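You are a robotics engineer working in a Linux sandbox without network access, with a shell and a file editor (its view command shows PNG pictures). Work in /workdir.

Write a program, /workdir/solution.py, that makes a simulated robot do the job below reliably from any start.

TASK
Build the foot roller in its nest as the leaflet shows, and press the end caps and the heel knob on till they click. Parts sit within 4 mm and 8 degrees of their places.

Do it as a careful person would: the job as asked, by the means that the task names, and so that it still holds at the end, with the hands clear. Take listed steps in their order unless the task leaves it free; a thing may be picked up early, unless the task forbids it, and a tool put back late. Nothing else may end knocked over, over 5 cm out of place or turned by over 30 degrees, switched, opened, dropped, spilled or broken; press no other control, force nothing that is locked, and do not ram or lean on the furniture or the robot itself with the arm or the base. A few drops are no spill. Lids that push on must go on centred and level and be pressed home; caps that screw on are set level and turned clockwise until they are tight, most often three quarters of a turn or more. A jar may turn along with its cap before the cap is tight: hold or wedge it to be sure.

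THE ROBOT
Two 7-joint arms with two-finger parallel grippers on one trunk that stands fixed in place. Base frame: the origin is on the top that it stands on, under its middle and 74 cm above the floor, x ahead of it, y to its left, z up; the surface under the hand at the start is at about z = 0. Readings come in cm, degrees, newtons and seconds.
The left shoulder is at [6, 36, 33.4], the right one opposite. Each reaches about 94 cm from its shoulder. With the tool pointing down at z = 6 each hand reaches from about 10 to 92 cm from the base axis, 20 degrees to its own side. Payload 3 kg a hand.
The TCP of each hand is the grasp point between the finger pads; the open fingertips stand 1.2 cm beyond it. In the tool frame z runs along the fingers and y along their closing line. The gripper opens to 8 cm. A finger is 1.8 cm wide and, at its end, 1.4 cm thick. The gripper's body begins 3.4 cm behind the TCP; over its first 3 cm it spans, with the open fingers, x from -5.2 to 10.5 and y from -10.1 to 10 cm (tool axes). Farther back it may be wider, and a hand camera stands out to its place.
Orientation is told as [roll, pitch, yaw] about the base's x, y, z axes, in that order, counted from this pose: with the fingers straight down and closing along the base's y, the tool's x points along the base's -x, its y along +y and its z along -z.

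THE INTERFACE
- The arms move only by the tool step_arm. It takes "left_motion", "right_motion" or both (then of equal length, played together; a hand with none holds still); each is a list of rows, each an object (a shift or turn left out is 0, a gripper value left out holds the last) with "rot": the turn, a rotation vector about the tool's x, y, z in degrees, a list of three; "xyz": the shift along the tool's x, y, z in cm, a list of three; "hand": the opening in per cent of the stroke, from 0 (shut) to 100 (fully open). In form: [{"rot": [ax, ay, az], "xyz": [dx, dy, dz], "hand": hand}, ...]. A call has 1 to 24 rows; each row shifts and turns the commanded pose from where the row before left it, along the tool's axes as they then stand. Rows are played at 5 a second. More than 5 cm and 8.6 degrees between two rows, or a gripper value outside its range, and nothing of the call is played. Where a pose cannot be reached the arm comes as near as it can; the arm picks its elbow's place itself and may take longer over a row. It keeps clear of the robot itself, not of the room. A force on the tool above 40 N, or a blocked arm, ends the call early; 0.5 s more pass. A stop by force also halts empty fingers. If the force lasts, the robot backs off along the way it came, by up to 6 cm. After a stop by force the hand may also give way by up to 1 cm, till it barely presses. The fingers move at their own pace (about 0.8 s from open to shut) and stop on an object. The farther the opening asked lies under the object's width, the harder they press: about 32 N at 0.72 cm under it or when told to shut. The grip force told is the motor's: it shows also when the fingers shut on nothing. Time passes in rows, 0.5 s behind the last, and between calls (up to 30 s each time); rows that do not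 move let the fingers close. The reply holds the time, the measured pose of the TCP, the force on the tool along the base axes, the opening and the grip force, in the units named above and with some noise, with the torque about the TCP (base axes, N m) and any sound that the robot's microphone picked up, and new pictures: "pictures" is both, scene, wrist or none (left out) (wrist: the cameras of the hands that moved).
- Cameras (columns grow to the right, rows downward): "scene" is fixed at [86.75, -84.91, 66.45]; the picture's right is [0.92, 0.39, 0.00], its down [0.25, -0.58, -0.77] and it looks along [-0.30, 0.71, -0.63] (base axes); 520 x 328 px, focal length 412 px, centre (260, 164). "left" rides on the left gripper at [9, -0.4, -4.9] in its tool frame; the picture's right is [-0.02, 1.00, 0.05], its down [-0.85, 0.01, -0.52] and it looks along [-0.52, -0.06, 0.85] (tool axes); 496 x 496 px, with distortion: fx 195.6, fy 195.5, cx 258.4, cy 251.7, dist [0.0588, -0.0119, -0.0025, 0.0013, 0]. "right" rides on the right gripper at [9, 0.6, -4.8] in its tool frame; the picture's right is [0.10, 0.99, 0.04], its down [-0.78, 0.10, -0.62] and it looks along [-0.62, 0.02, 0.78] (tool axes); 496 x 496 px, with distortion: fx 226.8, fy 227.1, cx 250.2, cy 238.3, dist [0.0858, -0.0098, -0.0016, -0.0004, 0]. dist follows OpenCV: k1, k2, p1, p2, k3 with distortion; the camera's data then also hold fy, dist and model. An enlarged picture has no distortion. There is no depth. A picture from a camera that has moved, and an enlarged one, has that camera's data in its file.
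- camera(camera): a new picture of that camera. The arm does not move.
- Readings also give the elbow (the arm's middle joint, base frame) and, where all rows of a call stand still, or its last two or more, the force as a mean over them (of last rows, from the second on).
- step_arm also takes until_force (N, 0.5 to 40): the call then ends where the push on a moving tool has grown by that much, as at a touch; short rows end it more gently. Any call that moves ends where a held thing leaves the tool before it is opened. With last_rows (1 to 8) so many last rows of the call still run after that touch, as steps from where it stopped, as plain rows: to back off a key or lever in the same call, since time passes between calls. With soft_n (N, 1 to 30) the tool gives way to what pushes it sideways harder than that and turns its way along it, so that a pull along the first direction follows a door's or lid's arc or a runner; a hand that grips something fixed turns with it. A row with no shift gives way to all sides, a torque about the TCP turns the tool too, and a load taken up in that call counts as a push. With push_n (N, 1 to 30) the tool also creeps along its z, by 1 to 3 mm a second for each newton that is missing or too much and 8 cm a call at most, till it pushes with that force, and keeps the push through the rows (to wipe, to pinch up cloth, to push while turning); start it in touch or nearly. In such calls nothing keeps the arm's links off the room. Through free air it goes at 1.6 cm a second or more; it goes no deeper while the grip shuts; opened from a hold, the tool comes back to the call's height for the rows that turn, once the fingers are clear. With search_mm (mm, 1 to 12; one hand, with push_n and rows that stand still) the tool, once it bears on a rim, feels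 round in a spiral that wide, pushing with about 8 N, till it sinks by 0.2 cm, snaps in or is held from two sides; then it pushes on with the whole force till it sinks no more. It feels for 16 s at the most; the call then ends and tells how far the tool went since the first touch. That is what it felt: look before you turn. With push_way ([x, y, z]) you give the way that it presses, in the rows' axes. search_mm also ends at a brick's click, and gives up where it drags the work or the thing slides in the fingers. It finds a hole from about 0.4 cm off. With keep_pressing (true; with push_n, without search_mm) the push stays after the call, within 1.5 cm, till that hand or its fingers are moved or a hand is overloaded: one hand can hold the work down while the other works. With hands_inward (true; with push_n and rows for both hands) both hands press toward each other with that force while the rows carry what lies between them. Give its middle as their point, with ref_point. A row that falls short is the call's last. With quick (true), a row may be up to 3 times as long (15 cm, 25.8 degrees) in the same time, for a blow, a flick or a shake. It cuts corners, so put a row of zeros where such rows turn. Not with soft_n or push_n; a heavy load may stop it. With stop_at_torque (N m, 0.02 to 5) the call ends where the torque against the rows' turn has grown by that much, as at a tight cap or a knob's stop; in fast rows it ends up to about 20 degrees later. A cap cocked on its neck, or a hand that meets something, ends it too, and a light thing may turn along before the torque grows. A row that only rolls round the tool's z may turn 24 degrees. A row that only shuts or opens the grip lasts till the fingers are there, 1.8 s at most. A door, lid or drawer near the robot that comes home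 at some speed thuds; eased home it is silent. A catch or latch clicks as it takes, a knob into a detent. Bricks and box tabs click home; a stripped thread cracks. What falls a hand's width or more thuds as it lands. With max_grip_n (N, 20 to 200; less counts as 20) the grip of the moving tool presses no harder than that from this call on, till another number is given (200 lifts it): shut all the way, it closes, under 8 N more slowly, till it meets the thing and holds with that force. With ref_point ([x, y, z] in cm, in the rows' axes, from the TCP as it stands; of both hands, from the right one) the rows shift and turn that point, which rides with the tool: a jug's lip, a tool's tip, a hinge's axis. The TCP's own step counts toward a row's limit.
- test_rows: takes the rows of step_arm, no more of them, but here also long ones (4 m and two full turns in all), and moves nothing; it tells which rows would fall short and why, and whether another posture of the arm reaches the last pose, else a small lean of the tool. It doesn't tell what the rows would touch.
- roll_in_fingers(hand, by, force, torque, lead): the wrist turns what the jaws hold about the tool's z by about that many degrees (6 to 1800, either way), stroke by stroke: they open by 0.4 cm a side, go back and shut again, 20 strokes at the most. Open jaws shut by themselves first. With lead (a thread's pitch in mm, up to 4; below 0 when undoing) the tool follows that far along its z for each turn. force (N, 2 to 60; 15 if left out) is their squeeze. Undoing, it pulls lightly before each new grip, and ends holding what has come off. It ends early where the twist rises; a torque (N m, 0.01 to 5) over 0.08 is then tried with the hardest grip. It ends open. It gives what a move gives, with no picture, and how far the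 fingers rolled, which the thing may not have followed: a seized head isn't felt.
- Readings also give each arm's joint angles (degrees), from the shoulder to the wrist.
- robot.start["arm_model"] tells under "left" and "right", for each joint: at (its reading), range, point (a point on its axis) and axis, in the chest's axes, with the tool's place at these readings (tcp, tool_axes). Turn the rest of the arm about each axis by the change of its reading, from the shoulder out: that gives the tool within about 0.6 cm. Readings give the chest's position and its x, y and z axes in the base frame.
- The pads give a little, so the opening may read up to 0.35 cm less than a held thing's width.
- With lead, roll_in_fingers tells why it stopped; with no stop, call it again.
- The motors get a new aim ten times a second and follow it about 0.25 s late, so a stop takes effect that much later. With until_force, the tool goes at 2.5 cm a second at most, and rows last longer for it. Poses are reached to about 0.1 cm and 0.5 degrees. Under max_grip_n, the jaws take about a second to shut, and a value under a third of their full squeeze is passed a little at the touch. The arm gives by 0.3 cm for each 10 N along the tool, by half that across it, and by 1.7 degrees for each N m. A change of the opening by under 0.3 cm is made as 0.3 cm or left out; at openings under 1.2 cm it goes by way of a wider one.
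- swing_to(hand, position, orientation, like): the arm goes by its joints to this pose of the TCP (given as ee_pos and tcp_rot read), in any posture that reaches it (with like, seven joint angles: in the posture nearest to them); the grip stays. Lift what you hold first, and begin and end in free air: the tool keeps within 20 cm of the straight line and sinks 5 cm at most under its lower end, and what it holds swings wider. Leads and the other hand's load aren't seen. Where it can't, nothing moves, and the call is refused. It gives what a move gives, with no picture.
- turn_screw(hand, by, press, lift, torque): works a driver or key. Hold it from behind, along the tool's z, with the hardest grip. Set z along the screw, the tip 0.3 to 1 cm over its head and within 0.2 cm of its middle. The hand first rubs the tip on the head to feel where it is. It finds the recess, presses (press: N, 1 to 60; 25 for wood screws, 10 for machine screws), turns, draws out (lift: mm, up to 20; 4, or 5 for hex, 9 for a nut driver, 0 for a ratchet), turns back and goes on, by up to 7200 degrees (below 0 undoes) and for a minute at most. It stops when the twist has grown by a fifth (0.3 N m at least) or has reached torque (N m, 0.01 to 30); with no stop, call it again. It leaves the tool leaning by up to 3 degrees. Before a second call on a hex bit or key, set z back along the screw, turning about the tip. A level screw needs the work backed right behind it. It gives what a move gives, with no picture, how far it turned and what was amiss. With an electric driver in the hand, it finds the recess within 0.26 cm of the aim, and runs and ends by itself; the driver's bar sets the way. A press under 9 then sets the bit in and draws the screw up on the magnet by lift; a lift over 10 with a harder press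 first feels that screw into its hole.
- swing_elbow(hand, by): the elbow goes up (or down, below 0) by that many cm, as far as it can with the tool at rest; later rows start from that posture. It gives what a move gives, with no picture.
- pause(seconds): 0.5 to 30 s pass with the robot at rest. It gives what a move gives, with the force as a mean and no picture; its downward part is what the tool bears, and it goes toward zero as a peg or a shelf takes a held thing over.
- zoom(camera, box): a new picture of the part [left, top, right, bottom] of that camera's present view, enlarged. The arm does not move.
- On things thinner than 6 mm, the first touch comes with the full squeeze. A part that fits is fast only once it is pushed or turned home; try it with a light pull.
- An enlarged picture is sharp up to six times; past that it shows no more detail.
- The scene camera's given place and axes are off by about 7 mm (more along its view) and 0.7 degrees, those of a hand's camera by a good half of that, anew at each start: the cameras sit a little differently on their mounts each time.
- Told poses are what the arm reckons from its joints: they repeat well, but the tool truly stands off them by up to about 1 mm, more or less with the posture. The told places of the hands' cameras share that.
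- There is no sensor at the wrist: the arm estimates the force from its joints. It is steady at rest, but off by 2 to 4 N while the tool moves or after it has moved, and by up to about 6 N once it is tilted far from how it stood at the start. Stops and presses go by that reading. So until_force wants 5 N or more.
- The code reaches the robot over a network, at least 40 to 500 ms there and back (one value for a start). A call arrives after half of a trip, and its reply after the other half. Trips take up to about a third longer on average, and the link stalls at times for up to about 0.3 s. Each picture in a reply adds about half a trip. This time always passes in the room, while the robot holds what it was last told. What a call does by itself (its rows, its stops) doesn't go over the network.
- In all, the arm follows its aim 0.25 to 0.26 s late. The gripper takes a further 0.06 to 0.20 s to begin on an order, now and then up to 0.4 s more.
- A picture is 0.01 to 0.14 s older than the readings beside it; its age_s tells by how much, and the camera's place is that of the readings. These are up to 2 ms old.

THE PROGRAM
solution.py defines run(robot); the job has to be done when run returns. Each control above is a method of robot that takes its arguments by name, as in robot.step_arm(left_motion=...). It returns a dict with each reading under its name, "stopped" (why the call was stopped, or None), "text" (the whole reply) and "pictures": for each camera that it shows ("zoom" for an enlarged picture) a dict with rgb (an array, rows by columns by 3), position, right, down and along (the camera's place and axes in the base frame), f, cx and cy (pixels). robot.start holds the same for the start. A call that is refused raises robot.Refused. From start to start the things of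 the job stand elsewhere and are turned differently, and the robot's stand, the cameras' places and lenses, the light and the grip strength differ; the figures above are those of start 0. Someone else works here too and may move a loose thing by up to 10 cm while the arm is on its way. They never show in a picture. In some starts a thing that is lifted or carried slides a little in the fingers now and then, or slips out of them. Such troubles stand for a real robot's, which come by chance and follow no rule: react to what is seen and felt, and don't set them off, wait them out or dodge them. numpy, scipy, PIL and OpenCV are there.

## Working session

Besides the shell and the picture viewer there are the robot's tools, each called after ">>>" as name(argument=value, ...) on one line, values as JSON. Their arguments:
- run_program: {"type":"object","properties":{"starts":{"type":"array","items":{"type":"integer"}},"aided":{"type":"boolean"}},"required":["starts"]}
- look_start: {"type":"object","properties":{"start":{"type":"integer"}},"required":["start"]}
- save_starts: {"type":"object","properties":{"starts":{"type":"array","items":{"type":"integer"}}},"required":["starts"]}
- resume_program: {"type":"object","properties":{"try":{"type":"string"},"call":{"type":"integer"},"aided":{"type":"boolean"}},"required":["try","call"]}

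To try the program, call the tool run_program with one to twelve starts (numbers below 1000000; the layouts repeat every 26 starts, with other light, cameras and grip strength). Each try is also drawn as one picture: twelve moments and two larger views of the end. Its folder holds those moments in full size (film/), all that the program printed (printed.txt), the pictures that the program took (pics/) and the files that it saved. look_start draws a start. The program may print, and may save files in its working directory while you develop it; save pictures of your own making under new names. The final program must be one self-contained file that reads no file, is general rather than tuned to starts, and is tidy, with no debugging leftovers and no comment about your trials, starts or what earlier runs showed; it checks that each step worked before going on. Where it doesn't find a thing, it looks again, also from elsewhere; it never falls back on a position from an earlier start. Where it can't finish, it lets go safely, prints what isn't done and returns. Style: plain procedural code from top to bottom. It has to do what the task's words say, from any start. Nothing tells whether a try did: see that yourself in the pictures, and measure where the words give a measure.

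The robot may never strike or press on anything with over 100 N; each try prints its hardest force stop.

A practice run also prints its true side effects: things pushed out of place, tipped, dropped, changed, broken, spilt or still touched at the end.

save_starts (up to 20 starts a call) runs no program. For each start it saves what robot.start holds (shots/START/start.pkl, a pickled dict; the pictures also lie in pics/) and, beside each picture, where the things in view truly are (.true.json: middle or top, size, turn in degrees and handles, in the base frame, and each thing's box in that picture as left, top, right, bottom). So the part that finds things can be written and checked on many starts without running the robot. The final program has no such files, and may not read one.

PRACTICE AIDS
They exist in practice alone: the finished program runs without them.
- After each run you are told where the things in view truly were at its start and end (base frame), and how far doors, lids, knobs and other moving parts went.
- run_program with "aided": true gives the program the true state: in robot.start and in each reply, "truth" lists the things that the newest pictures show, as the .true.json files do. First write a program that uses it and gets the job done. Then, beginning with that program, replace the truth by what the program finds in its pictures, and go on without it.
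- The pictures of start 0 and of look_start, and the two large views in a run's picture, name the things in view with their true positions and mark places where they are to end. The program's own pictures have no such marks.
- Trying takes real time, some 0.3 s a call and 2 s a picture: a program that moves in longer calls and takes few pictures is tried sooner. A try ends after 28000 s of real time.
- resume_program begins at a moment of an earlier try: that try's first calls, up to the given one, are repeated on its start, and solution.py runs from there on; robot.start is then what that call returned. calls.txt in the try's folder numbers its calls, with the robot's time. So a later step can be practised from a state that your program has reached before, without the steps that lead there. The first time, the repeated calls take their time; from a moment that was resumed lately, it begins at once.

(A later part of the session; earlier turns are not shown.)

View /tmp/sheet25.png

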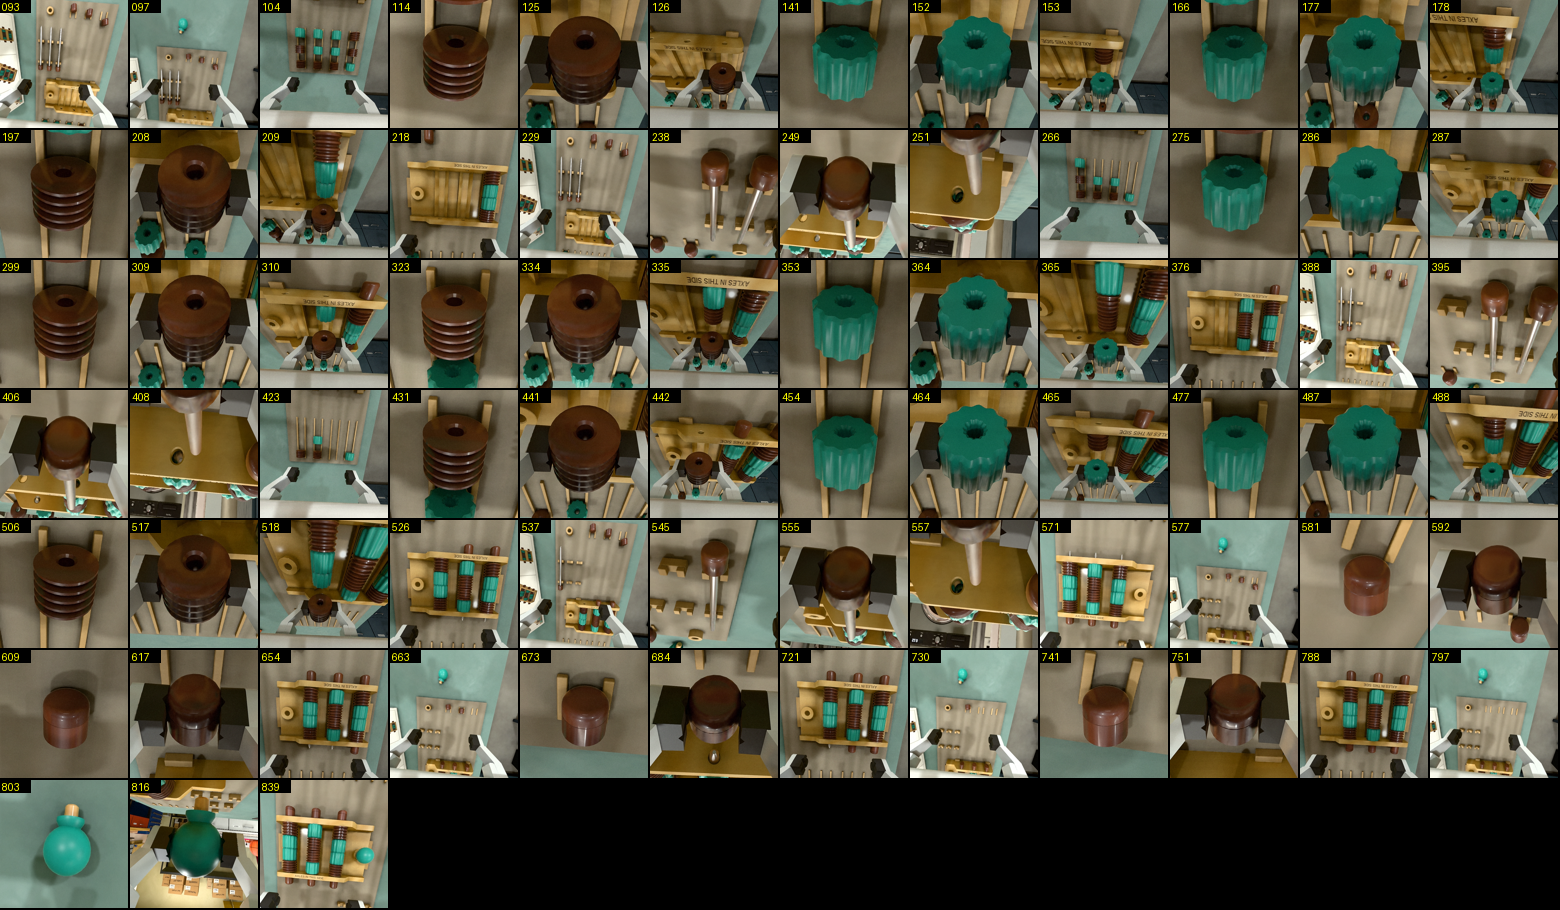

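View /tmp/sheet212.png

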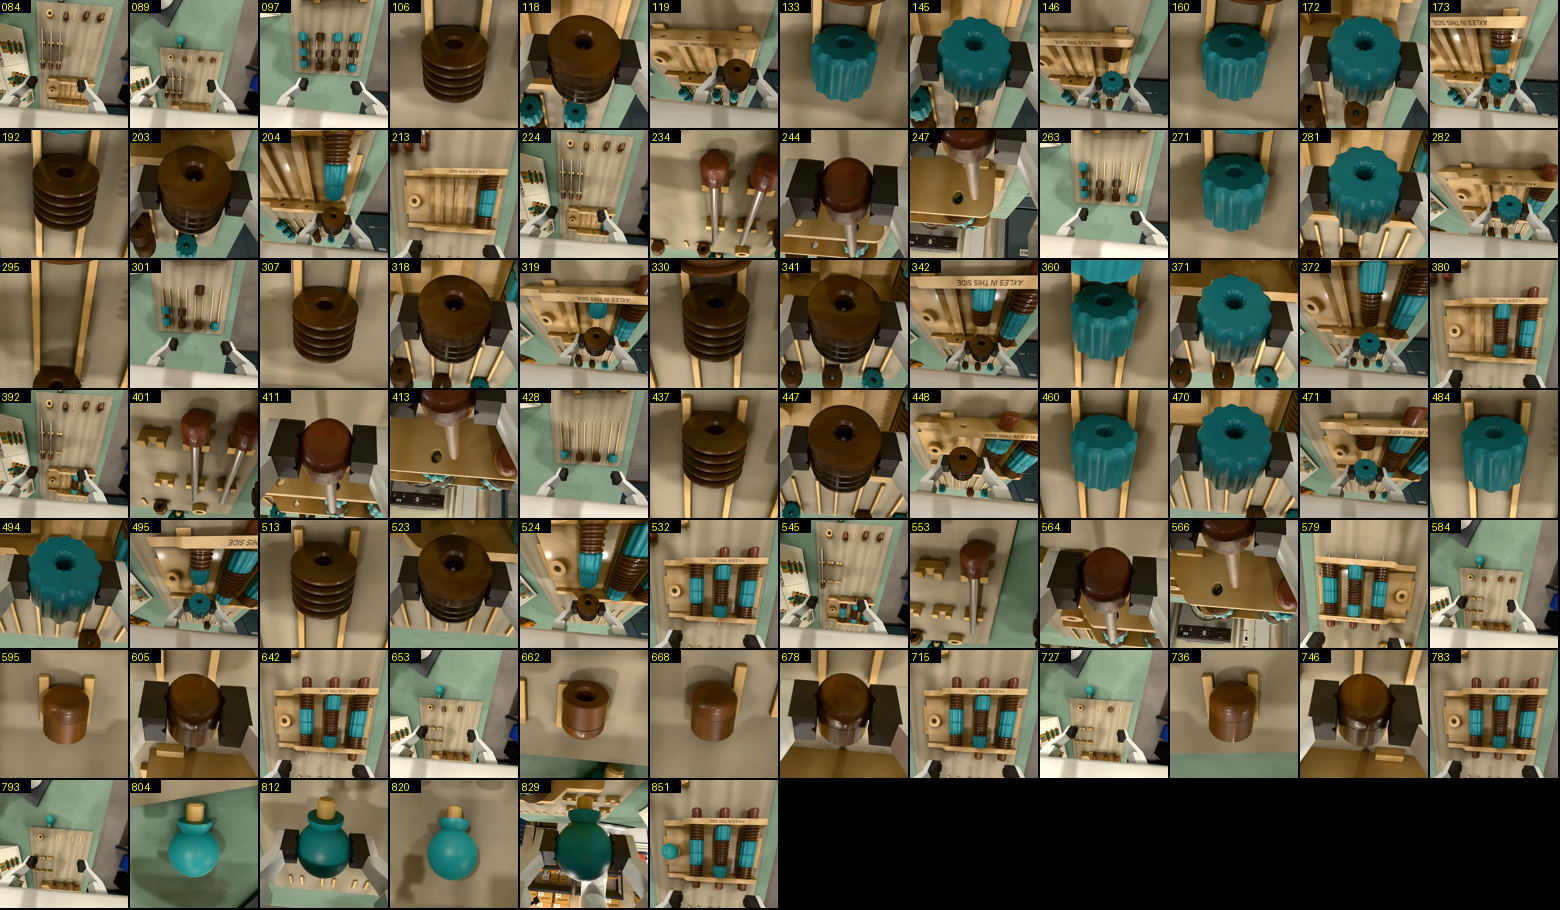

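View /tmp/sheet222.png

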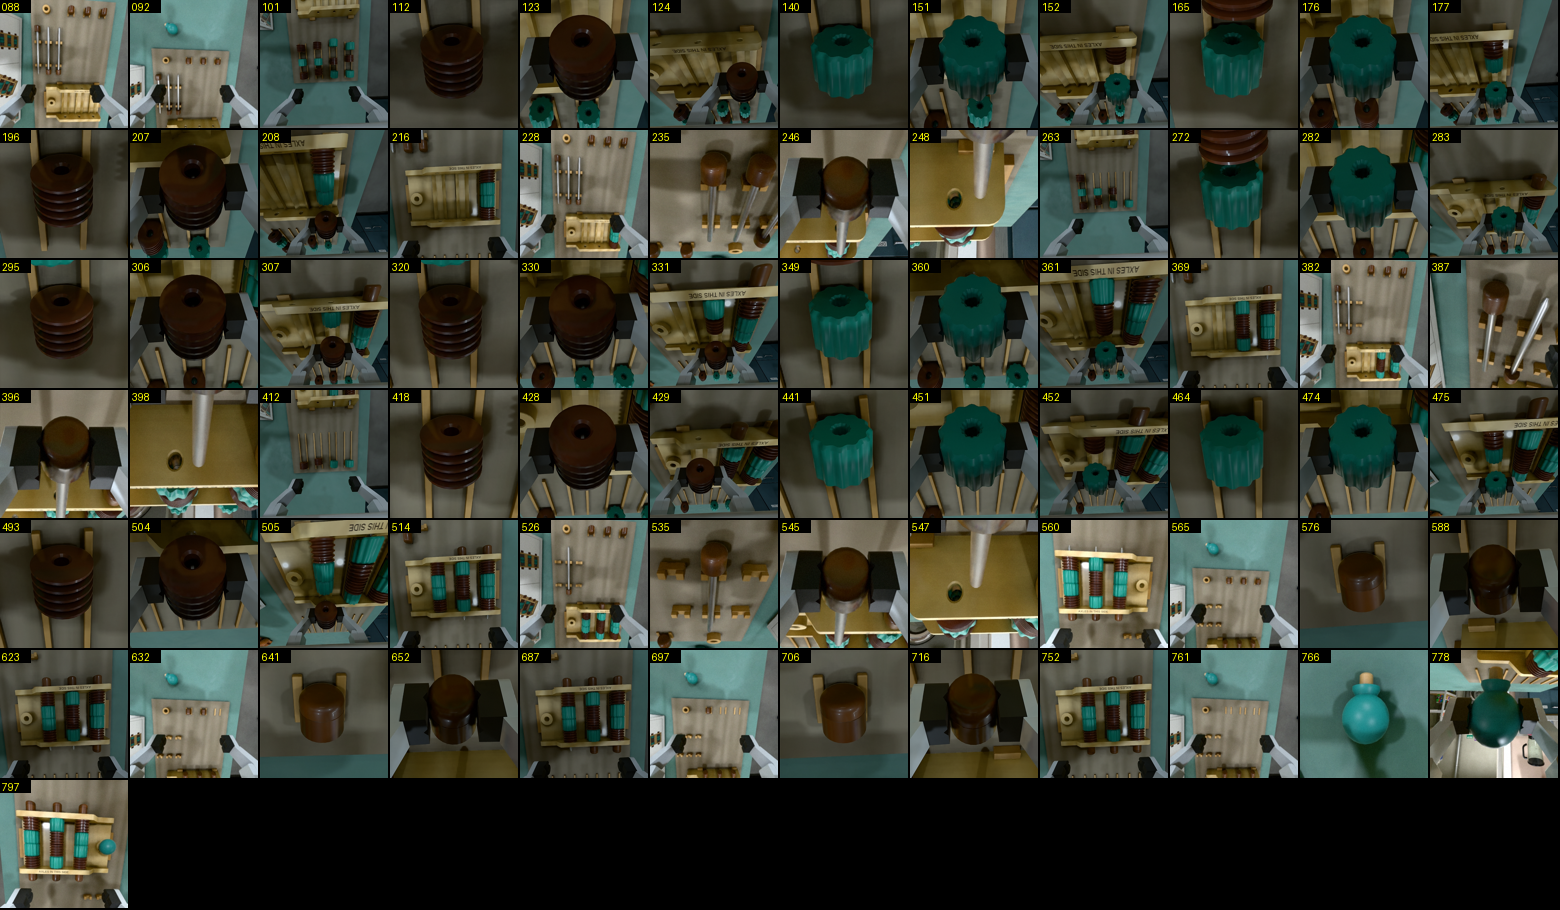

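View /tmp/sheet224.png

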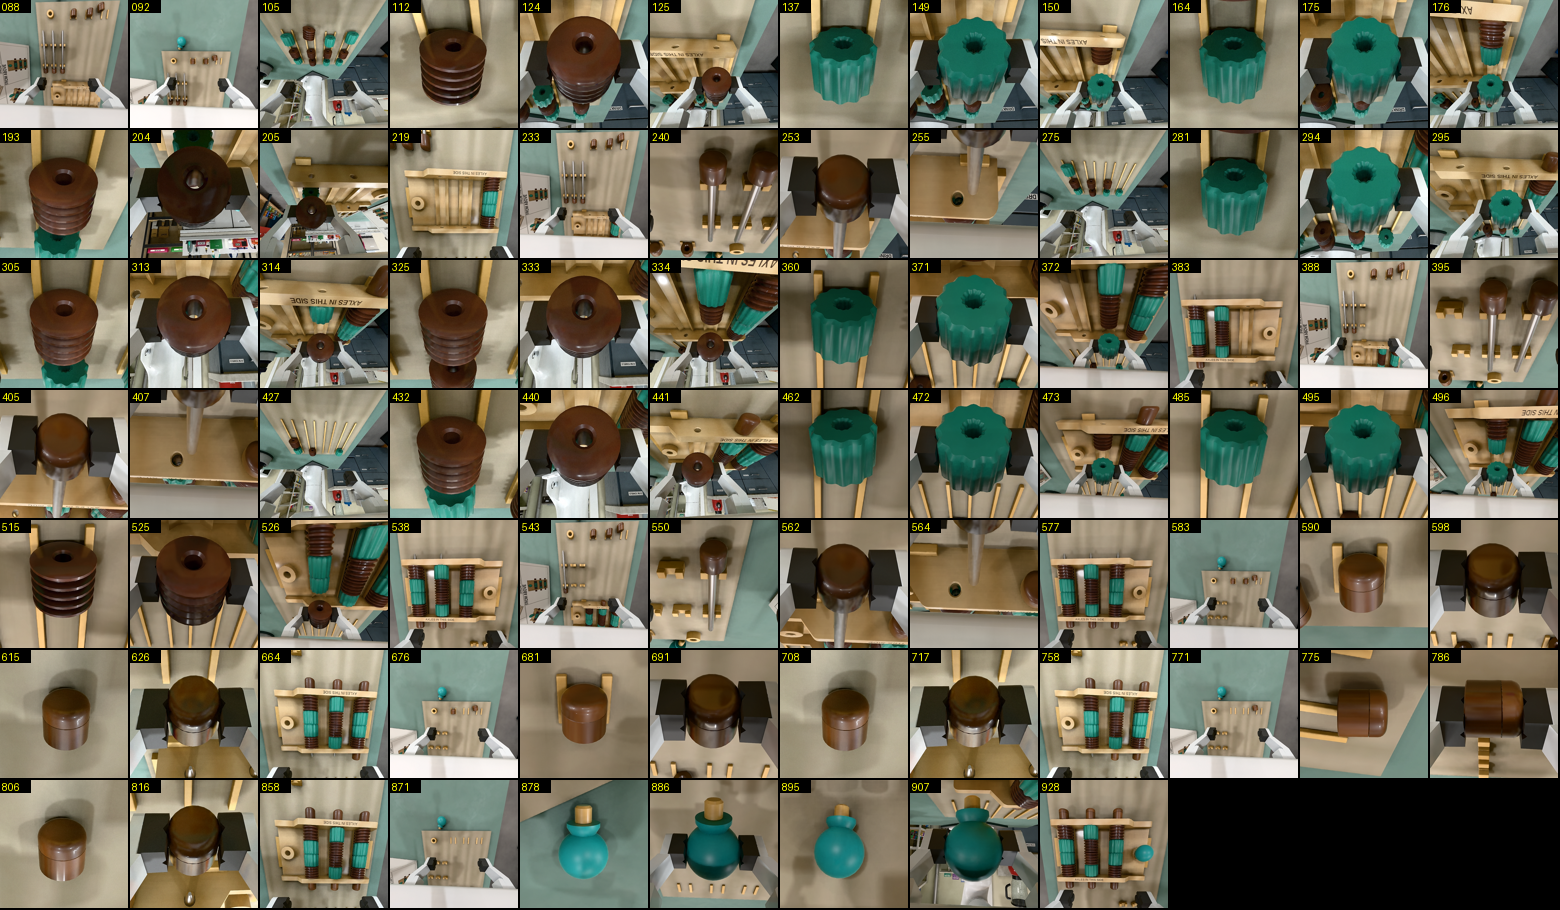

